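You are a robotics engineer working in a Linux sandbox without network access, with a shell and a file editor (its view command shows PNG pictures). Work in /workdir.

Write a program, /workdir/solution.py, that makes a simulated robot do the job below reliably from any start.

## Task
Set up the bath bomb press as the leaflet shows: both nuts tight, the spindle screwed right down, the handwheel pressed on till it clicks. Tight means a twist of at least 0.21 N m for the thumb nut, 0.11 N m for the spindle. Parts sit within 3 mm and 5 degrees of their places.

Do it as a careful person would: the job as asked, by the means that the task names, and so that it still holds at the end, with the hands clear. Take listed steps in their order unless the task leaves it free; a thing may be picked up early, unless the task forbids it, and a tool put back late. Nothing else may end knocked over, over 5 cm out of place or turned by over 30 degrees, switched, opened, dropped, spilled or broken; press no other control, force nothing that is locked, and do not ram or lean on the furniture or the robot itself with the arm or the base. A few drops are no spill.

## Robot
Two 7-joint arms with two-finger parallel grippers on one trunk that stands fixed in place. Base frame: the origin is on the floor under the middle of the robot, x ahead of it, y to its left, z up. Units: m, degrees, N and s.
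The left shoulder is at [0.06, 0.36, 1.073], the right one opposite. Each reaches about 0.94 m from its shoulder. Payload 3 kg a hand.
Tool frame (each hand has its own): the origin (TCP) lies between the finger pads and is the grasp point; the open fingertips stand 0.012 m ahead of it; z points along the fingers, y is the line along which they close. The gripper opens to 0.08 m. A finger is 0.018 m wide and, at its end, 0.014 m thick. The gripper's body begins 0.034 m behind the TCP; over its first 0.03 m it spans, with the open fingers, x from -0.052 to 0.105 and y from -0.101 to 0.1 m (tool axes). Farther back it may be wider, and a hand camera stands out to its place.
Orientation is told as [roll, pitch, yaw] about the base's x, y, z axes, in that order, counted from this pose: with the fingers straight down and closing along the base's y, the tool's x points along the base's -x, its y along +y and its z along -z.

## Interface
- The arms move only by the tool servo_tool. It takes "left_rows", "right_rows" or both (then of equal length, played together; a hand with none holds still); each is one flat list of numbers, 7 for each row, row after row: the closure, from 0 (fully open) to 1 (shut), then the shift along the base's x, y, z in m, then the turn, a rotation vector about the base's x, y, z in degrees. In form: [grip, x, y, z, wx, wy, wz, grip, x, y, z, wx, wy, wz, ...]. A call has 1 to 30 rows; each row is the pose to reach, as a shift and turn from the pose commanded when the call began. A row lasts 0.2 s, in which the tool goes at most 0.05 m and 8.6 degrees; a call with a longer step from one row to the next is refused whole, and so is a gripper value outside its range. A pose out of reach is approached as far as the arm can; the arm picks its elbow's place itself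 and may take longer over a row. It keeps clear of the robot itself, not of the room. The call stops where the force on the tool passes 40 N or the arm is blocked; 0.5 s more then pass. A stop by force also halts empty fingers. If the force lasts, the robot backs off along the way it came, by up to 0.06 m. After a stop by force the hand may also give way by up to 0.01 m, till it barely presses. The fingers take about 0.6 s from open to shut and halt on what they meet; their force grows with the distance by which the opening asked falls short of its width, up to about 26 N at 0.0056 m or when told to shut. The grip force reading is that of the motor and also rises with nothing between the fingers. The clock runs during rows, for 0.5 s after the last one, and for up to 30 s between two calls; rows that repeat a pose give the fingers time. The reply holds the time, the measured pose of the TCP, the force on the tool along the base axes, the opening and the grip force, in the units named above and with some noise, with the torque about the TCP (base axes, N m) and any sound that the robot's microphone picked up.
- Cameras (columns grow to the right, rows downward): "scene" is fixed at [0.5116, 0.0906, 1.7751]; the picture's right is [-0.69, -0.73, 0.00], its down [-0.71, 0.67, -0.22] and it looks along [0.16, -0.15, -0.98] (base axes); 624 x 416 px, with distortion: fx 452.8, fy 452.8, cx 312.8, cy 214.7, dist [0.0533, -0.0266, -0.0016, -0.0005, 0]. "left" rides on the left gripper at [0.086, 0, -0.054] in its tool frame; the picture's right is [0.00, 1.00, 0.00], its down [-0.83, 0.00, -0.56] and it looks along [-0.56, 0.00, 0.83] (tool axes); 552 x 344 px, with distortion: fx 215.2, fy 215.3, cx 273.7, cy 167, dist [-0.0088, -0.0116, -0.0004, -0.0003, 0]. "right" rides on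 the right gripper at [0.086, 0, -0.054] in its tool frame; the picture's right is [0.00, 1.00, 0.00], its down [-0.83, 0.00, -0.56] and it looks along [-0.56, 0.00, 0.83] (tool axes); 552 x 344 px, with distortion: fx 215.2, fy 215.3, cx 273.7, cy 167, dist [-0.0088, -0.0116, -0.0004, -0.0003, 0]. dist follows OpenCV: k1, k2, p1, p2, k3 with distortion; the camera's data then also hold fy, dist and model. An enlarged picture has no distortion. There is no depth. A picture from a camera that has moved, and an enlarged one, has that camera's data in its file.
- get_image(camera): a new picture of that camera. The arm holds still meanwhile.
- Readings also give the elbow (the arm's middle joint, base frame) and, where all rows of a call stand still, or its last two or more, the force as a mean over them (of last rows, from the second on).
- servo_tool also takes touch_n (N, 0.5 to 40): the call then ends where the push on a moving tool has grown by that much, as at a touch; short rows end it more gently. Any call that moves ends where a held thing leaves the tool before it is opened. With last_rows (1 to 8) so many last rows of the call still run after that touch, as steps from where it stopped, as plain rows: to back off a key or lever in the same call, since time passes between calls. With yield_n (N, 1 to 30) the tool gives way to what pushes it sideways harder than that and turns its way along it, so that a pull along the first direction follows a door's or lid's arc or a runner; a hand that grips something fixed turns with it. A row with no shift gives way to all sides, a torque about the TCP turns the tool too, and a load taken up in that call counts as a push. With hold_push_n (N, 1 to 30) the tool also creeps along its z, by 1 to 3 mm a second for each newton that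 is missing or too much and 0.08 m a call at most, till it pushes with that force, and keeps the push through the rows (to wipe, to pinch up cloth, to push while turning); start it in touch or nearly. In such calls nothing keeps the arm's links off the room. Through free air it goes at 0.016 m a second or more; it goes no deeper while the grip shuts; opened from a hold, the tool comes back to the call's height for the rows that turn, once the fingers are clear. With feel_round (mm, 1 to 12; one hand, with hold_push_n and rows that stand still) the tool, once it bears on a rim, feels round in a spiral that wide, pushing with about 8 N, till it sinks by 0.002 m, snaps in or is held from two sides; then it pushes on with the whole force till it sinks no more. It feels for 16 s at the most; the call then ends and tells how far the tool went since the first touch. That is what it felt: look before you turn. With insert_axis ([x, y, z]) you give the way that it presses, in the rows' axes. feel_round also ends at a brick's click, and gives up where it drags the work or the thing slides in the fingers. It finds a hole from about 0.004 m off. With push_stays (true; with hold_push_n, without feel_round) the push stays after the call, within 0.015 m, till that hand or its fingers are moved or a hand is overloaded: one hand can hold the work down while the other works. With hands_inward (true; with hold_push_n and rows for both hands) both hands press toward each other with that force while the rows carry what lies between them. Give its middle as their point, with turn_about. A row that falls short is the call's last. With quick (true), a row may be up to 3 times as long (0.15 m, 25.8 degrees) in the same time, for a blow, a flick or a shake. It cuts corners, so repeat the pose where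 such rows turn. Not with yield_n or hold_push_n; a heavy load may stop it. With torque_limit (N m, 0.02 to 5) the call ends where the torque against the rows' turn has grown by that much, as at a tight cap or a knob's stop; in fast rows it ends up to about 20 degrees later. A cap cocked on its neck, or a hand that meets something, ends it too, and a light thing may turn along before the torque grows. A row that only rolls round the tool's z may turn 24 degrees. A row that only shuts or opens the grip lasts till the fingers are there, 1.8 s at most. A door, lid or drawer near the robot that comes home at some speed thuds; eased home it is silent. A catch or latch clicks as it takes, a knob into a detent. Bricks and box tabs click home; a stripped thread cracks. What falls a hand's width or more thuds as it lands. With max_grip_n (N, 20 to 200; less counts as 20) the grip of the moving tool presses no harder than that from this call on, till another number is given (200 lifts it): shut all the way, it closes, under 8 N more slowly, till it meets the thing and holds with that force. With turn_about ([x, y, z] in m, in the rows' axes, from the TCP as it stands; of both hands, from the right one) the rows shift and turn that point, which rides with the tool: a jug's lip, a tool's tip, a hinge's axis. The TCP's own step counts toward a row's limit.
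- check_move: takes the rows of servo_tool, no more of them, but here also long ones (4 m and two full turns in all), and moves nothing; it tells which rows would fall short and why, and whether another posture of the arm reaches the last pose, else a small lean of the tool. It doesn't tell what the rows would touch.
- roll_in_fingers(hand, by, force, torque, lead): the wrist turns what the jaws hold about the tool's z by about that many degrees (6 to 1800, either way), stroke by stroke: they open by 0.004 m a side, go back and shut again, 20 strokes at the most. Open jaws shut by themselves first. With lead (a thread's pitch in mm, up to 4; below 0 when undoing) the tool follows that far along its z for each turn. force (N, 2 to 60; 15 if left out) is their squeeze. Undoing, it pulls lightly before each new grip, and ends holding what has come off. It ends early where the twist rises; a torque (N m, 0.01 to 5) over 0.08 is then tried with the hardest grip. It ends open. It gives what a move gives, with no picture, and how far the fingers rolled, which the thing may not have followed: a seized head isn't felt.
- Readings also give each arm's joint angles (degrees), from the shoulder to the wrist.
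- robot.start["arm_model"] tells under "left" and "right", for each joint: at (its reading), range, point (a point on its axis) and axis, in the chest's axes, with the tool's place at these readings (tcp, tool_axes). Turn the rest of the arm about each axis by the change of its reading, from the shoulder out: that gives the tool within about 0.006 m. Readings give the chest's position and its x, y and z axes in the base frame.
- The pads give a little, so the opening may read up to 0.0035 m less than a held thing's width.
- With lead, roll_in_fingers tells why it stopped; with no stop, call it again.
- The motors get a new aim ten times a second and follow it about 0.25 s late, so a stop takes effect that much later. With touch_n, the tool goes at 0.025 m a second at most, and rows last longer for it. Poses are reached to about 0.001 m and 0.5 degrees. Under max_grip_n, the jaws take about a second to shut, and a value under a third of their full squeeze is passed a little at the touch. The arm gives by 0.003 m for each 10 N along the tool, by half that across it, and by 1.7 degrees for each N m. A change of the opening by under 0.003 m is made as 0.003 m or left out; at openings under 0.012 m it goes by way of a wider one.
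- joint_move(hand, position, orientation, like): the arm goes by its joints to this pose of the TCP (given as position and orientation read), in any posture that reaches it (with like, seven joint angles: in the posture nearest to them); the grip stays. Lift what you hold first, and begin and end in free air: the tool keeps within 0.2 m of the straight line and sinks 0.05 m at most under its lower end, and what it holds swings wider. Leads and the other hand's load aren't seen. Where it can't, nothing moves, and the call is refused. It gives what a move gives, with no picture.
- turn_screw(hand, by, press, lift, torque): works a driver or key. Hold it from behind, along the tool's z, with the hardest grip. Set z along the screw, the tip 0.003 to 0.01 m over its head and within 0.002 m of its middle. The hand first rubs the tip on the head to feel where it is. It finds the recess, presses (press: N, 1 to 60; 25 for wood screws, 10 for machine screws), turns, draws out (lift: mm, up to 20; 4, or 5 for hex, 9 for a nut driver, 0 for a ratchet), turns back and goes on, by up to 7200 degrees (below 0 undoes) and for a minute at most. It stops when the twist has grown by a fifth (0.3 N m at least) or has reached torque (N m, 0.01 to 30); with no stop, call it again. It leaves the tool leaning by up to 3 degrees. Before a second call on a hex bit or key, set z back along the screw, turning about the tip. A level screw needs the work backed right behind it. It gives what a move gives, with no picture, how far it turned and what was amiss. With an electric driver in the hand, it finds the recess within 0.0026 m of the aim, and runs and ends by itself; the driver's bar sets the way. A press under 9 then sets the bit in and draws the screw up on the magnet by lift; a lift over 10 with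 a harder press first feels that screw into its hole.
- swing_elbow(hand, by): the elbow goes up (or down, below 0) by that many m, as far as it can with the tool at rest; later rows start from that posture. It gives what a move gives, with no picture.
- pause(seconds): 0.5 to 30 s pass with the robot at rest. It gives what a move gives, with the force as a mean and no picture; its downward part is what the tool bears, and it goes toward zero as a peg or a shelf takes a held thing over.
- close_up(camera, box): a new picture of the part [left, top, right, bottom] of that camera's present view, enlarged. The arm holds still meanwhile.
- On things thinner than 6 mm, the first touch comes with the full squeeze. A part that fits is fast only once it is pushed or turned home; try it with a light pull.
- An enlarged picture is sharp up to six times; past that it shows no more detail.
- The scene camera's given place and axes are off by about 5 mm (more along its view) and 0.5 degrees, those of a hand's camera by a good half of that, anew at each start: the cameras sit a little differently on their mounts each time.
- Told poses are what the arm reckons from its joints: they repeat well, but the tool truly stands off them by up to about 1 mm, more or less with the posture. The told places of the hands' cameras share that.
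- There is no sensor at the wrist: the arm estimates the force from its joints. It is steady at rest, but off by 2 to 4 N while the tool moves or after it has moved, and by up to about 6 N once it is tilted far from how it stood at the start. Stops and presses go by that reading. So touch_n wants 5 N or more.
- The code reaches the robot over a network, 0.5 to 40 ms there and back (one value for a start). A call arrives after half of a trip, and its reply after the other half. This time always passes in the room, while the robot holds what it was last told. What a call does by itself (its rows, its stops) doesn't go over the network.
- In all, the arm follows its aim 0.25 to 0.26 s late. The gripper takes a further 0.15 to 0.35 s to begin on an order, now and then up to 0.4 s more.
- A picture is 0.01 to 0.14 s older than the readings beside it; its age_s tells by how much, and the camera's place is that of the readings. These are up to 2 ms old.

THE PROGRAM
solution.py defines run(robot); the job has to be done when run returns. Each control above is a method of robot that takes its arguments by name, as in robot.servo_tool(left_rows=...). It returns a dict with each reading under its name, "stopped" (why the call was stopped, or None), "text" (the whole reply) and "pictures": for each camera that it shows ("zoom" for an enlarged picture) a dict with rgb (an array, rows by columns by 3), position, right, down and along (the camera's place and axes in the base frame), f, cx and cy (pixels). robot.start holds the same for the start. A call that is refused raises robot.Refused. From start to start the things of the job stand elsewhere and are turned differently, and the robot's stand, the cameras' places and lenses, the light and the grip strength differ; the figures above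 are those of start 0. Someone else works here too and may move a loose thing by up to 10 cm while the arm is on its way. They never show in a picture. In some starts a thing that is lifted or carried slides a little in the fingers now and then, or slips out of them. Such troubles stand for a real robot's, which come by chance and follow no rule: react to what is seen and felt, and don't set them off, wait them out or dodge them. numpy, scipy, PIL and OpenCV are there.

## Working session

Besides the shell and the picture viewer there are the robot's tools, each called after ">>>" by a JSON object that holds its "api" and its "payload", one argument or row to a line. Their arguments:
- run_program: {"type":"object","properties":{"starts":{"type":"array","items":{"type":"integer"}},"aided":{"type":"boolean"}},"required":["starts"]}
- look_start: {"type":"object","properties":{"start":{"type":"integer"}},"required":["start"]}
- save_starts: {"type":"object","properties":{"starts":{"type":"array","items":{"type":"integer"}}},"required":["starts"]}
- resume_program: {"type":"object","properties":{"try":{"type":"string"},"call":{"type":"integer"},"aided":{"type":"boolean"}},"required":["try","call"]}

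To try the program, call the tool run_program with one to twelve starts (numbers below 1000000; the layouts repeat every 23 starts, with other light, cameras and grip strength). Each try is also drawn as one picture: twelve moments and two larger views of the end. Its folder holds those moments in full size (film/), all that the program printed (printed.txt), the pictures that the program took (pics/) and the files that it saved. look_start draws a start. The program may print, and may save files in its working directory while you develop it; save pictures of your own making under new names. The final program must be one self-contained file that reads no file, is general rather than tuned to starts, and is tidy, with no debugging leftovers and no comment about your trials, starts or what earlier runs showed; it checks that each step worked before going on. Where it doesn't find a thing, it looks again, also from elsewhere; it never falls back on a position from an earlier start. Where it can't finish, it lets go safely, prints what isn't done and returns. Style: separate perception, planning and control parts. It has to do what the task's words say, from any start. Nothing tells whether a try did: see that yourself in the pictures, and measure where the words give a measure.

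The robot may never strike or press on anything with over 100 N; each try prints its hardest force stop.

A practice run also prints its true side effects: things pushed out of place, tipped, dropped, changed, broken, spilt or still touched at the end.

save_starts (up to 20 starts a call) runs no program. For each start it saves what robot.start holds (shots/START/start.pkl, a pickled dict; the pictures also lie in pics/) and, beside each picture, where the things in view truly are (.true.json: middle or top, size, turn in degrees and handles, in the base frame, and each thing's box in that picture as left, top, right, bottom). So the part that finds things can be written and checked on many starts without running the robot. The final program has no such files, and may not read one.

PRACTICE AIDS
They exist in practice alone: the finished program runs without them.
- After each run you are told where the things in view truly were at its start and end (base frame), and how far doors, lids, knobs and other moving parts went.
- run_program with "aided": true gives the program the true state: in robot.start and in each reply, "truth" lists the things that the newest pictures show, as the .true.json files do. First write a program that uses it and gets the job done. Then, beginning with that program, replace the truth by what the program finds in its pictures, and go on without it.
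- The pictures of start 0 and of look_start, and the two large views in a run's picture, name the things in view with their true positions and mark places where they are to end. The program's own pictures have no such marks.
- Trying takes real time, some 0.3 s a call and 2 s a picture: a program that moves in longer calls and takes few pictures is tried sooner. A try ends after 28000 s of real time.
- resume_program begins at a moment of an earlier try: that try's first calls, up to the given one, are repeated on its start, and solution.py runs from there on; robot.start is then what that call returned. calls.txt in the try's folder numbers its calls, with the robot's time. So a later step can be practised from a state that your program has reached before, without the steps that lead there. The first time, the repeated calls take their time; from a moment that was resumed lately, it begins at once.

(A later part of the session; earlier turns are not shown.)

```bash
cd /workdir && cat src/p6_task.py
```

```text
# ======================================================================================
# The job
# ======================================================================================

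# Heights are those of the part's underside over the table: where it meets its guide,
# where it comes to rest when let go, and where it ends up.
Step = namedtuple('Step', 'name shape guide along entry rest seat lead torque', defaults=(None, None))
STEPS = [
    Step('cup in the ring', CUP, STAND, 0, 20, 14, 14),
    Step('sleeve over the cup', SLEEVE, CUP, 0, 46, 20, 20),
    Step('plunger in the sleeve', PLUNGER, SLEEVE, 0, 77, 46, 46),
    Step('crossbar on the posts', CROSSBAR, STAND, 0, 165, 135, 135),
    Step('first thumb nut tight', NUT, STAND, POSTS[0], 165, 154.5, 147, 1.25, 0.21),
    Step('second thumb nut tight', NUT, STAND, POSTS[1], 165, 154.5, 147, 1.25, 0.21),
    Step('spindle screwed down', SPINDLE, CROSSBAR, 0, 152, 130, 120, 1.75, 0.11),
    Step('handwheel pressed on', WHEEL, SPINDLE, 0, 184, 174, 173),
]
SCREW_GRIPS = {NUT: 0.0155, SPINDLE: 0.051}
CLOSE_FITS = (NUT, SPINDLE, WHEEL)
TORQUE_MARGINS = (0.09, 0.07, 0.05)
ATTEMPTS = 6
AWKWARD = 7


class Job:
    def __init__(self, robot):
        self.robot, self.scene = robot, Scene()
        self.arms = {hand: Arm(robot, hand) for hand in SIDES}
        self.last_seen, self.close_views, self.failed_picks = {}, [], []
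        self.board_home = self.taken_from = None

    # ---- Moving and looking ----

    def park(self, arm):
        if not arm.parked:
            arm.travel(parking(arm.hand), self.scene.things)

    def use(self, hand):
        """This arm, once the other is out of its way."""
        for arm in self.arms.values():
            if arm.hand != hand:
                self.park(arm)
        return self.arms[hand]

    def hands(self):
        """Both hands, the one at work first."""
        return sorted(SIDES, key=lambda hand: self.arms[hand].parked)

    def views_of(self, thing, distance=0.17, count=2, margin=0.025, hand=None):
        """Pictures of a thing from different sides, with the hand that is at work if it is near enough."""
        far = {name: length(thing.centre - SHOULDERS[name]) + 0.08 * arm.parked for name, arm in self.arms.items()}
        arm = self.use(hand or min(far, key=far.get))
        arm.set_opening(max(arm.opening, 0.06))
        views = []
        for tool in viewpoints(arm.hand, thing, self.scene.things, distance, arm.tool, count):
            arm.travel(tool, self.scene.things)
            views.append(arm.look(thing.centre, thing.shape.radius + margin))
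        return views

    def overview(self, spot):
        return self.views_of(Thing(BOARD, shift([spot[0], spot[1], TABLE])), distance=0.36, count=3, margin=0.02)

    # ---- Finding things ----

    def scan(self, hand):
        """Wide pictures of the table from this hand, which also set its camera's colour balance."""
        arm, side, views = self.use(hand), SIDES[hand], []
        arm.camera = Camera()
        arm.set_opening(FULL_OPENING)
        for x, y, yaw in ((0.53, 0.25, 0), (0.64, 0.35, -12), (0.66, 0.10, 0)):
            arm.travel(upright(np.array([x, side * y, 1.12]), side * yaw), [])
            views.append(arm.look())
        arm.camera.balance(views)
        return views

    def calibrate(self, hand):
        """Works out how this hand's camera sits on its mount, from views all round the stand; returns the views."""
        stand, things = self.scene.stand, self.scene.things
        views = self.views_of(stand, distance=0.2, count=4, margin=0, hand=hand)
        refine([stand], views, things, FLAT, (6, 4, 3, 2, 1.5, 1, 0.7, 0.7), cameras=[self.arms[hand].camera])
        if not convincing(match(stand, views, things)) or any(absent(match(stand, [view], things)) for view in views):
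            raise Trouble('the stand has been moved')
        return views

    def survey(self):
        """Finds the stand, the boards, what is round about and the parts."""
        scene = self.scene = Scene()
        scans = [self.scan(hand) for hand in SIDES]
        views, cameras = sum(scans, []), [arm.camera for arm in self.arms.values()]
        for shape, area in ((STAND, WORK_AREA), (BOARD, WORK_AREA), (BOARD, WORK_AREA), (LEAFLET, BACK_AREA)):
            finds = (find(shape, some, scene.things, area, hints=shape is LEAFLET) for some in (views, *scans))
            scene.add(next(filter(None, finds), None))
            refine(scene.things, views, [], FLAT, (6, 4, 3, 2, 1.5), cameras=cameras)
        boards, stands = scene.loose(BOARD), scene.loose(STAND)
        stand = scene.stand = stands[0] if stands else scene.add(self.search(STAND))
        bare = [view.without(scene.things) for view in views]
        scene.edge = find_table_edge(bare, min(thing.centre[0] for thing in (stand, *boards)) - 0.1)
        wall = scene.add(find_wall(bare, scene.edge))
        for arm in self.arms.values():
            arm.wall = origin(wall.pose)[1]
        close, overviews = [], {}
        for hand in reversed(SIDES):
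            close += self.calibrate(hand)
            for board in (board for board in boards if nearer_hand(board.centre) == hand):
                overviews[board] = self.overview(board.centre)
                if not refit(board, overviews[board], scene.things, FLAT, 8 * MM, (0, 90)):
                    overviews[board] = self.track_down(board, [])
        refit(stand, close, scene.things, FLAT)
        scene.things += find_fixtures(boards, sum(overviews.values(), [])) if boards else []
        self.find_parts(overviews)

    def find_parts(self, overviews):
        """Finds each part in the pictures of the boards, or else by a search that begins at its likelier board."""
        scene, missing = self.scene, []
        boards = sorted(overviews, key=lambda board: any(rider.shape is RAILS for rider in scene.riders(board)))
        for shape in (CUP, PLUNGER, CROSSBAR, NUT, NUT, WHEEL, SLEEVE, SPINDLE):
            likely = boards if shape in (CUP, SLEEVE, PLUNGER) else boards[::-1]
            finds = (find(shape, overviews[board], scene.things, scene.table_around(board.centre, 0.24))
                     for board in likely)
            if not scene.add(next(filter(None, finds), None)):
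                missing.append(shape)
                self.last_seen.update({shape: board.centre for board in likely[:1]})
        for shape in missing:
            with contextlib.suppress(Trouble):
                self.search(shape)

    def candidates(self, shape):
        """What shows up where a thing was last seen, then on the press, and then all over the table."""
        scene = self.scene
        spots = list(grid((0.66, 0.86), (0, 0.22, -0.22, 0.44, -0.44), [TABLE]))
        if shape in self.last_seen:
            last = self.last_seen[shape]
            spots = [last, *sorted(spots, key=lambda spot: length(spot - last))]
        for number, spot in enumerate(spots):
            views, area = self.overview(spot), scene.table_around(spot, 0.2)
            if number == 0 and scene.stand:
                yield find(shape, views, scene.things, area)
                yield self.find_on_press(shape, self.views_of(scene.stand, distance=0.24, count=3))
            yield find(shape, views, scene.things, area, hints=shape is not STAND)

    def find_on_press(self, shape, views):
        return find(shape, views, self.scene.things, around(self.scene.stand.centre, 0.15), press=self.scene.press)

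    def search(self, shape):
        for thing in filter(None, self.candidates(shape)):
            if shape is STAND or self.inspect(self.scene.add(thing)):
                return thing
        raise Trouble(f'the {shape.name} is nowhere to be seen')

    def inspect(self, part):
        """Measures a loose part from close by; forgets it if it is gone. Tells whether it was there."""
        scene = self.scene
        press = scene.press if nearest(part.centre[None], scene.press, 0.05) < 0.04 else ()
        self.close_views = self.views_of(part)
        found = find(part.shape, self.close_views, scene.others(part), around(part.centre, 0.04), part.pose, press)
        if found:
            part.pose = found.pose
        else:
            self.lose(part)
        return bool(found)

    def lose(self, part):
        self.last_seen[part.shape] = part.centre
        self.scene.forget(part)

    def locate(self, shape):
        """A loose part of this shape, freshly measured; of two, the one that lies more in the open."""
        def openness(part):
            return nearest(part.centre[None], self.scene.others(part), 0.05)

        for part in sorted(self.scene.loose(shape), key=openness, reverse=True)[:1]:
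            if self.inspect(part):
                return part
        return self.search(shape)

    def track_down(self, plate, load):
        """Searches round about for the stand or a board that has been moved with its load; returns the views."""
        views = self.overview(plate.centre)
        found = find(plate.shape, views, [thing for thing in self.scene.others(plate) if thing not in load])
        if not found:
            raise Trouble(f'the {plate.shape.name} is not where it was')
        alike = found.pose @ about(Z, np.arange(0, 360, 90 if plate.shape is BOARD else 180))
        plate.pose = min(alike, key=lambda pose: length(turn_between(plate.pose, pose)))
        return views

    def find_stand(self):
        """Measures the stand again, wherever it went, and checks the parts on it."""
        scene, stand = self.scene, self.scene.stand
        before, views = stand.pose, self.views_of(stand, distance=0.22, margin=0.01)
        there = refit(stand, views, scene.things, FLAT, 8 * MM, (0, -6, 6))
        if not there or match(stand, views, scene.things).edges < 0.6:
            views = self.track_down(stand, scene.fitted)
        scene.carry(scene.fitted, stand.pose @ np.linalg.inv(before))
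        self.review(views)

    def find_board(self, holder):
        """Measures the board with the holder again, and returns it."""
        scene = self.scene
        board = min(scene.loose(BOARD), key=lambda board: length(board.centre - holder.centre))
        before, load = board.pose, scene.riders(board)
        if not refit(board, self.overview(board.centre), scene.things, FLAT, 8 * MM):
            self.track_down(board, load)
        scene.carry(load, board.pose @ np.linalg.inv(before))
        return board

    def review(self, views):
        """Reopens the last steps if their parts have left the press, and aren't just hidden by a fallen one."""
        scene = self.scene

        def last_is_gone():
            return scene.fitted and doubtful(match(scene.fitted[-1], views, scene.things, 2))

        if last_is_gone() and self.remaining:
            shape = self.remaining[0].shape
            lost = len(scene.loose(shape)) < sum(step.shape is shape for step in self.remaining)
            if lost and scene.add(self.find_on_press(shape, views)):
                return
        while last_is_gone():
            scene.fitted.pop()

    # ---- Making room ----

    def drag(self, handle, slide, moving):
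        """Slides the stand by the wall of its ring, or a board by its holder; tells whether there was a way."""
        plan = plan_drag(handle, slide, self.scene.things, moving)
        if plan is None:
            return False
        hand, tool, opening = plan
        arm = self.use(hand)
        arm.set_opening(opening)
        arm.travel(tool @ shift(-0.02 * Z), self.scene.things)
        if not refit(handle, [arm.look(origin(tool), 0.07)], self.scene.things, GUIDE):
            raise Trouble(f'the {handle.shape.name} is not where it was')
        if arm.creep(tool):
            raise Trouble(f'the fingers met something above the {handle.shape.name}')
        if handle.shape is STAND:
            arm.creep(shift(-(RING_HOVER + 4 * MM) * Z) @ tool)
            arm.nudge(1.5 * MM * Z)
        arm.set_opening(0)
        start = arm.tool
        if arm.opening > 4 * MM:
            lift = (3 if handle.shape is STAND else 1) * MM * Z
            arm.play(shift(lift) @ leg(hand, start, shift(slide) @ start, 5 * MM), touch_n=32)
            self.scene.carry(moving, shift((origin(arm.tool) - origin(start)) * (1, 1, 0)))
        arm.set_opening(opening)
        arm.nudge(-APPROACH * axis_of(arm.tool))
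        return True

    def bring_stand_near(self):
        """Screwing needs the hand straight over the work, so the stand has to be within that reach."""
        scene = self.scene
        screws = scene.loose(NUT) + scene.loose(SPINDLE)
        hand = nearer_hand(np.mean([thing.centre for thing in screws or [scene.stand]], 0))
        for tolerance in (0.008, 0.012, 0.012, 0.012):
            slide = stand_slide(scene.stand, scene.things, scene.edge, hand)
            if length(slide) < tolerance or not self.drag(scene.stand, slide, [scene.stand]):
                return
            self.find_stand()

    def bring_board_near(self):
        """Slides the board with the holder toward the robot; tells whether it moved."""
        scene = self.scene
        for holder in scene.loose(HOLDER):
            board = self.find_board(holder)
            home, slide = board.centre, board_slide(board, scene.things, scene.edge)
            if length(slide) > 0.01 and self.drag(holder, slide, [board, *scene.riders(board)]):
                self.board_home = home
                self.find_board(holder)
                return True
        return False

    def put_board_back(self):
        holder = self.scene.loose(HOLDER)[0]
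        for tolerance in (0.01, 0.02, 0.02):
            board = self.find_board(holder)
            slide = (self.board_home - board.centre) * (1, 1, 0)
            if length(slide) < tolerance:
                return
            if not self.drag(holder, slide, [board, *self.scene.riders(board)]):
                break
        raise Trouble('the board does not slide back')

    # ---- Handling parts ----

    def goal(self, step, height, guide=None):
        """The pose on the press, at a height in mm, that a step's part is to take."""
        guide = guide or self.scene.stand
        point = to_world(guide.pose, step.along * MM * X)
        return shift([point[0], point[1], TABLE + height * MM]) @ about(Z, heading(axis_of(self.scene.stand.pose, 0)))

    def pick(self, part, move):
        """Grasps a part and lifts it clear, after a last look from just above it."""
        arm, before = self.use(move.hand), part.pose
        arm.set_opening(move.opening)
        arm.travel(move.pick @ shift(-APPROACH * Z), self.scene.things)
        view = arm.look(part.centre, part.shape.radius + 0.02)
        earlier = [view.detached() for view in self.close_views]
        refine([part], [*earlier, view], self.scene.things, LOOSE, (2, 1.5, 1, 0.7),
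               cameras=[view.camera for view in earlier], play=ARM_PLAY)
        if absent(match(part, [view], self.scene.things)):
            raise Trouble(f'the {part.shape.name} has been moved')
        tool = part.pose @ relative(before, move.pick)
        if arm.creep(tool) and length(origin(tool) - origin(arm.tool)) > 3 * MM:
            raise Trouble(f'the fingers met something beside the {part.shape.name}')
        arm.take(part, move.width)
        arm.held.pose = move.twist @ arm.held.pose
        self.lose(part)
        self.taken_from = arm.part.pose
        arm.nudge(0.05 * Z)
        return arm

    def watch(self, arm, change):
        """Pictures, if any, from the idle hand of the part that this arm holds over the press."""
        idle = next(other for other in self.arms.values() if other is not arm)
        point, working = arm.part.centre - 0.02 * Z, arm_things(arm.hand, arm.tool, arm.opening)
        tool = side_view(idle.hand, point, self.scene.things + working)
        if tool is None:
            return []
        idle.set_opening(FULL_OPENING)
        idle.travel(tool, self.scene.things + working)
        view = idle.look(point, 0.065)
        idle.travel(parking(idle.hand), self.scene.things + working)
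        view.hands = view.hands + working
        press = [Thing(thing.shape, change @ thing.pose) for thing in self.scene.press]
        return [steadied(view, press, [arm.part])]

    def measure_grip(self, arm, guide):
        """Sees how the part sits in the fingers; returns its guide as seen from that hand."""
        view = arm.look(arm.part.centre - 0.01 * Z, arm.held.shape.radius + 0.02)
        seen, others = Thing(guide.shape, guide.pose), [arm.part, *self.scene.others(guide)]
        refine([seen], [view], others, GUIDE, (2, 1.5, 1, 0.7, 0.5))
        found = match(seen, [view], others)
        if absent(found):
            raise Trouble('the press is not where it was')
        if found.count < 20 or doubtful(found):
            seen = guide
        aside = self.watch(arm, seen.pose @ np.linalg.inv(guide.pose)) if arm.held.shape in CLOSE_FITS else []
        for views in ([view, *aside], [view])[:1 + len(aside)]:
            pose = gauge(arm.held, views, self.scene.things)
            if pose is not None:
                arm.held.pose = pose
                break
        return seen

    def let_go(self, arm, opening):
        """Opens the fingers and backs away; returns the part where it was left."""
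        part = self.scene.add(arm.part)
        arm.release(opening)
        arm.nudge(-APPROACH * axis_of(arm.tool), 0.008)
        return part

    def put_down(self, arm, opening, targets):
        """Sets the held part down at the first of these resting poses that the hand can reach, or else where it lay."""
        plans = (plan_placing(arm.hand, arm.held, opening, target, self.scene.things) for target in targets)
        back = self.taken_from @ np.linalg.inv(arm.held.pose)
        arm.travel(shift(0.025 * Z) @ next((tool for tool in plans if tool is not None), back), self.scene.things)
        for floor in (TABLE + 0.01, TABLE):
            lowest = to_world(arm.part.pose, arm.held.shape.skin)[:, 2].min()
            if arm.creep(shift((floor - 4 * MM - lowest) * Z) @ arm.tool, touch=7):
                break
        return self.let_go(arm, opening)

    def insert(self, arm, step, opening):
        """Lowers the held part onto its guide, steering by a picture that shows both."""
        things = self.scene.things
        guide = next(thing for thing in self.scene.press if thing.shape is step.guide)
        tool = plan_placing(arm.hand, arm.held, opening, self.goal(step, step.rest, guide), things)
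        if tool is None:
            raise Trouble(f'the {step.shape.name} cannot be fitted as it is held')
        hover = shift((step.entry + 15 - step.rest) * MM * Z + sidestep(arm.hand, step.shape, guide)) @ tool

        def aim(height):
            return aligned(arm.part, self.goal(step, height, seen)) @ np.linalg.inv(arm.held.pose)

        def depth():
            return step.entry - (origin(arm.part.pose)[2] - TABLE) / MM

        enough = step.entry - step.rest - 2.5
        for _ in range(3):
            arm.travel(hover, things)
            seen = self.measure_grip(arm, guide)
            above = aim(step.entry + 5)
            arm.settle(above)
            arm.creep(aim(step.rest - 3), touch=8)
            touching = arm.tool
            if depth() < enough:
                arm.push_down(10, feel_round=3)
            if depth() >= enough:
                return self.let_go(arm, opening)
            arm.settle(touching)
            arm.settle(shift(0.01 * Z) @ above)
        raise Trouble(f'the {step.shape.name} would not go in')

    def bring(self, step):
        """Takes a step's part to its place on the press, by way of rests where need be."""
        for _ in range(5):
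            part = self.locate(step.shape)
            move = plan_move(part, self.goal(step, step.rest), self.scene, self.failed_picks)
            awkward = move is None or move.cost > AWKWARD
            by_board = any(length(part.centre - rails.centre) < 0.22 for rails in self.scene.loose(RAILS))
            if awkward and by_board and self.board_home is None and self.bring_board_near():
                continue
            if move is None:
                raise Trouble(f'there is no way to take the {step.shape.name}')
            self.failed_picks.append(move.pick)
            arm = self.pick(part, move)
            self.failed_picks.clear()
            if move.final:
                return self.insert(arm, step, move.opening)
            self.put_down(arm, move.opening, [move.target, *resting_poses(part, self.scene)])
        raise Trouble(f'the {step.shape.name} keeps landing badly')

    def sits(self, part, step, highest, slant):
        """Whether a part is seen on its guide, no higher than this (mm) and no more slanted."""
        if not refit(part, self.views_of(part), self.scene.things, LOOSE):
            return False
        aside, above, angle = misfit(part, self.goal(step, step.seat))
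        return aside < 7 * MM and -3 * MM < above < (highest - step.seat) * MM and angle < slant

    def stand_over(self, point, opening, part):
        """Brings a hand straight over a point of a part; returns the arm and its pose at that point."""
        plan = plan_overhead(point, opening, self.scene.others(part), self.hands())
        if plan is None:
            raise Trouble(f'no hand can stand over the {part.shape.name}')
        arm, tool = self.use(plan[0]), plan[1]
        arm.set_opening(opening)
        arm.travel(shift(0.025 * Z) @ tool, self.scene.things)
        return arm, tool

    def tighten(self, part, step):
        """Screws a part down till it stands still under more than the step's torque.

        Where the fingers slide on a part that is down, a smaller margin is tried.
        """
        def height():
            return max(step.seat, (origin(part.pose)[2] - TABLE) / MM)

        def grip_point():
            return np.append(part.centre[:2], TABLE + height() * MM + SCREW_GRIPS[step.shape])

        arm, tool = self.stand_over(grip_point(), PINCHES[step.shape][0].width * MM + 0.012, part)
        margins, stops, rounds_down = list(TORQUE_MARGINS), 0, 0
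        for _ in range(9):
            view = arm.look(part.centre, part.shape.radius + 0.01)
            refine([part], [view], self.scene.things, ON_THREAD, (2, 1.5, 1, 0.7))
            if absent(match(part, [view], self.scene.things)):
                raise Trouble(f'the {step.shape.name} is not where it was')
            tool = shift(grip_point() - origin(tool)) @ tool
            if origin(arm.tool)[2] > origin(tool)[2] + 5 * MM and arm.creep(shift(MM * Z) @ tool):
                raise Trouble(f'the fingers met something beside the {step.shape.name}')
            arm.settle(tool)
            down = height() < step.seat + 0.8
            tight, turned = arm.screw(360 if down else 720, step.lead, step.torque + margins[0])
            part.pose = shift(-min(turned / 360 * step.lead, height() - step.seat) * MM * Z) @ part.pose
            stops = stops + 1 if tight else 0
            if stops >= (1 if down and turned < 45 else 2):
                arm.nudge(APPROACH * Z, 0.008)
                return
            rounds_down += down and not tight
            if rounds_down > 1 and not tight and len(margins) > 1:
                margins.pop(0)
        raise Trouble(f'the {step.shape.name} does not get tight')

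    def press_home(self, part):
        """Presses on the handwheel with shut fingers till it clicks."""
        arm, tool = self.stand_over(origin(part.pose) + (WHEEL.solids[0].high + 0.0125) * Z, 0, part)
        arm.creep(shift(-6 * MM * Z) @ tool)
        for force in (18, 26, 30):
            if not self.clicked():
                arm.push_down(force)
        arm.nudge(APPROACH * Z, 0.008)
        if not self.clicked():
            raise Trouble('the handwheel did not click')

    def clicked(self):
        return any(sound in arm.heard for arm in self.arms.values() for sound in ('snap', 'click'))

    # ---- The steps ----

    def placed(self, step):
        """The step's part, if it is on its guide already, as after a fall or a halt."""
        goal = self.goal(step, step.rest)
        part = next((part for part in self.scene.loose(step.shape) if misfit(part, goal)[0] < 7 * MM), None)
        if part:
            return part if self.sits(part, step, step.entry - 1, 12) else None
        if length((self.last_seen.get(step.shape, X) - origin(goal))[:2]) < 0.03:
            part = Thing(step.shape, goal)
            return self.scene.add(part) if self.sits(part, step, step.entry - 1, 12) else None
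        return None

    def carry_out(self, step):
        part = self.placed(step)
        if part is None:
            if step.shape is WHEEL:
                for arm in self.arms.values():
                    arm.heard = ''
            part = self.bring(step)
            if not self.sits(part, step, step.entry - 1, 12):
                raise Trouble(f'the {step.shape.name} is not on its guide')
        if step.lead:
            self.tighten(part, step)
        elif step.shape is WHEEL:
            self.press_home(part)
        if step.rest != step.seat and not self.sits(part, step, step.seat + 2.5, 7):
            raise Trouble(f'the {step.shape.name} is not right down')
        self.scene.fitted.append(part)

    def next_step(self):
        if self.remaining:
            self.carry_out(self.remaining[0])
        if not self.remaining:
            self.find_stand()

    @property
    def remaining(self):
        return STEPS[len(self.scene.fitted):]

    def recover(self):
        """Frees the hands after trouble, and sees where the press is now."""
        for arm in self.arms.values():
            arm.read(self.robot.pause(seconds=1))
            if arm.held and arm.empty:
                arm.dropped, arm.held = arm.part, None
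            if arm.dropped:
                self.last_seen[arm.dropped.shape], arm.dropped = arm.dropped.centre, None
            if arm.held:
                arm.nudge(0.03 * Z)
                self.put_down(arm, min(arm.opening + 0.012, FULL_OPENING), resting_poses(arm.part, self.scene))
            elif origin(arm.tool)[2] < 1.0:
                arm.set_opening(min(arm.opening + 0.008 * (arm.closure == 1), FULL_OPENING))
                arm.nudge(-0.03 * axis_of(arm.tool))
            else:
                arm.raise_elbow()
        if self.scene.stand:
            self.find_stand()

    def attempt(self, action, *arguments):
        """Runs an action till it succeeds; tells whether it did."""
        for number in range(ATTEMPTS):
            try:
                if number:
                    self.recover()
                action(*arguments)
                return True
            except (Trouble, self.robot.Refused) as trouble:
                print(f'Trouble: {trouble}.')
        return False

    def withdraw(self):
        if any(arm.held for arm in self.arms.values()):
            self.recover()
        for arm in self.arms.values():
            self.park(arm)

    def run(self):
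        if self.attempt(self.survey) and self.attempt(self.bring_stand_near):
            for _ in range(2 * len(STEPS)):
                if not self.remaining or not self.attempt(self.next_step):
                    break
        self.attempt(self.withdraw)
        if self.board_home is not None:
            self.attempt(self.put_board_back)
            self.attempt(self.withdraw)
        if self.remaining:
            print('Not done: ' + ', '.join(step.name for step in self.remaining) + '.')
        else:
            print('The press is set up.')


def run(robot):
    Job(robot).run()
```

```bash
cd /workdir && ls runs/060_start64 | head -150 | tr '\n' ' '; echo; grep -n "" runs/060_start64/log.txt | sed -n 1,400p | cut -c1-200 | grep -n -i -E "trouble|sits|step|tighten|screw|placed" | head -80
```

```text
calls.txt cases.pkl film film.png log.txt o001_findstand.jpg o002_survey.jpg o003_findboard.jpg o004_survey.jpg o005_findboard.jpg o006_survey.jpg o007_findleaflet.jpg o008_survey.jpg o009_calibrate.jpg o010_refitboard.jpg o011_calibrate.jpg o012_refitboard.jpg o013_refitstand.jpg o014_refitholder.jpg o015_findcup.jpg o016_findplunger.jpg o017_findcrossbar.jpg o018_findthumbnut.jpg o019_findthumbnut.jpg o020_findhandwheel.jpg o021_findsleeve.jpg o022_findspindle.jpg o023_refitstand.jpg o024_refitstand.jpg o025_findcup.jpg o026_pick.jpg o027_measure_grip.jpg o028_gaugecup.jpg o029_refitcup.jpg o030_findsleeve.jpg o031_pick.jpg o032_measure_grip.jpg o033_gaugesleeve.jpg o034_refitsleeve.jpg o035_findplunger.jpg o036_pick.jpg o037_measure_grip.jpg o038_gaugeplunger.jpg o039_refitplunger.jpg o040_findcrossbar.jpg o041_pick.jpg o042_measure_grip.jpg o043_gaugecrossbar.jpg o044_refitcrossbar.jpg o045_findthumbnut.jpg o046_pick.jpg o047_findthumbnut.jpg o048_pick.jpg o049_measure_grip.jpg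 o050_steadied.jpg o051_gaugethumbnut.jpg o052_refitthumbnut.jpg o053_tighten.jpg o054_tighten.jpg o055_tighten.jpg o056_tighten.jpg o057_tighten.jpg o058_tighten.jpg o059_refitthumbnut.jpg o060_refitstand.jpg o061_refitthumbnut.jpg o062_findthumbnut.jpg o063_pick.jpg o064_measure_grip.jpg o065_steadied.jpg o066_gaugethumbnut.jpg o067_measure_grip.jpg o068_steadied.jpg o069_gaugethumbnut.jpg o070_measure_grip.jpg o071_steadied.jpg o072_gaugethumbnut.jpg o073_refitstand.jpg o074_refitthumbnut.jpg o075_findthumbnut.jpg o076_pick.jpg o077_measure_grip.jpg o078_steadied.jpg o079_gaugethumbnut.jpg o080_measure_grip.jpg o081_steadied.jpg o082_gaugethumbnut.jpg o083_measure_grip.jpg o084_steadied.jpg o085_gaugethumbnut.jpg o086_refitstand.jpg o087_refitthumbnut.jpg o088_findthumbnut.jpg o089_pick.jpg o090_measure_grip.jpg o091_steadied.jpg o092_gaugethumbnut.jpg o093_measure_grip.jpg o094_steadied.jpg o095_gaugethumbnut.jpg o096_measure_grip.jpg o097_steadied.jpg o098_gaugethumbnut.jpg o099_refitstand.jpg o100_refitthumbnut.jpg o101_findthumbnut.jpg o102_pick.jpg o103_measure_grip.jpg o104_steadied.jpg o105_gaugethumbnut.jpg o106_measure_grip.jpg o107_steadied.jpg o108_gaugethumbnut.jpg o109_measure_grip.jpg o110_steadied.jpg o111_gaugethumbnut.jpg o112_refitstand.jpg o113_refitthumbnut.jpg o114_findthumbnut.jpg o115_pick.jpg o116_measure_grip.jpg o117_steadied.jpg o118_gaugethumbnut.jpg o119_measure_grip.jpg o120_steadied.jpg o121_gaugethumbnut.jpg o122_measure_grip.jpg o123_steadied.jpg o124_gaugethumbnut.jpg o125_refitstand.jpg pics printed.txt solution.py state_0.pkl state_1.pkl state_2.pkl state_3.pkl state_4.pkl state_s.pkl 
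44:44:  206/ 329 #115   sits True [0.7165 0.67   0.3351]
54:54:  258/ 399 #144   sits True [ 0.9985 -0.1675  0.3058]
64:64:  308/ 473 #173   sits True [2.6223 0.2265 0.6374]
74:74:  360/ 560 #201   sits True [ 0.5399 -0.0499  1.0937]
92:92:  461/ 703 #258   sits True [0.2888 1.791  2.1001]
93:93:  467/ 709 #263    refine in tighten thumb nut [ 0.7443 -0.0035  0.8967] t2 by [-0.1 -0.1  0.4] e0.81 c0.73 n81 o53 
95:95:  525/ 831 #269     screw (False, 720.0) p [ 0.7449 -0.004   0.9023] lean 0.8 open 0.0445 [22.1, 52.5, 8.9, 63.6, -8.5, 63.8, -27.3]
96:96:  525/ 831 #270    refine in tighten thumb nut [ 0.744  -0.0035  0.8947] t2 by [-0.2  0.1  0.2] e0.74 c0.93 n82 o54 
98:98:  558/ 901 #275     screw (False, 360.0) p [ 0.7439 -0.0044  0.9011] lean 0.4 open 0.0424 [21.3, 53.3, 10.1, 62.4, -8.7, 65.4, -26.4]
99:99:  558/ 902 #276    refine in tighten thumb nut [ 0.7441 -0.0038  0.8935] t2 by [ 0.  -0.3 -1. ] e0.74 c0.88 n75 o55 
101:101:  591/ 973 #281     screw (False, 360.0) p [ 0.7446 -0.0034  0.9013] lean 0.4 open 0.0424 [21.2, 53.3, 10.6, 62.6, -9.7, 64.9, -26.1]
102:102:  591/ 974 #282    refine in tighten thumb nut [ 0.7441 -0.0039  0.8925] t2 by [-0.  -0.1 -1.1] e0.75 c0.90 n75 o56 
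104:104:  624/1047 #287     screw (False, 360.0) p [ 0.7444 -0.0034  0.9015] lean 0.3 open 0.0424 [20.9, 53.6, 11.0, 61.9, -9.8, 65.6, -26.0]
105:105:  624/1047 #288    refine in tighten thumb nut [ 0.7438 -0.0037  0.8913] t2 by [-0.3  0.2 -1.2] e0.74 c0.88 n75 o57 
107:107:  657/1118 #293     screw (False, 360.0) p [ 0.7449 -0.0033  0.9018] lean 0.6 open 0.0424 [20.9, 53.9, 11.1, 61.2, -9.7, 66.3, -25.5]
108:108:  657/1119 #294    refine in tighten thumb nut [ 0.7439 -0.0038  0.89  ] t2 by [ 0.2 -0.1 -1.3] e0.75 c0.89 n73 o58 
110:110:  673/1157 #299     screw (True, 11.0) p [ 0.7443 -0.0032  0.9032] lean 0.2 open 0.0424 [21.0, 53.2, 10.7, 62.4, -9.2, 65.2, -22.5]
112:112:  684/1167 #306   sits False [ 0.3667 -5.679   2.1028]
113:113:  684/1167 #306 PRINT Trouble: the thumb nut is not right down.
117:117:  704/1185 #319   sits False [ 0.8464 -5.3028  2.0675]
143:143:  800/1378 #384 PRINT Trouble: the thumb nut would not go in.
149:149:  837/1426 #405   sits False [ 0.7836 -5.2196  1.5437]
175:175:  941/1645 #473 PRINT Trouble: the thumb nut would not go in.
181:181:  974/1690 #492   sits False [ 1.1289 -5.3542  1.8282]
207:207: 1073/1901 #559 PRINT Trouble: the thumb nut would not go in.
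213:213: 1111/1950 #580   sits False [ 0.9866 -6.2652  1.4763]
239:239: 1210/2172 #646 PRINT Trouble: the thumb nut would not go in.
245:245: 1245/2219 #667   sits False [ 1.0168 -5.855   1.3685]
271:271: 1347/2444 #735 PRINT Trouble: the thumb nut would not go in.
276:276: 1384/2490 #756 PRINT Not done: first thumb nut tight, second thumb nut tight, spindle screwed down, handwheel pressed on.
```

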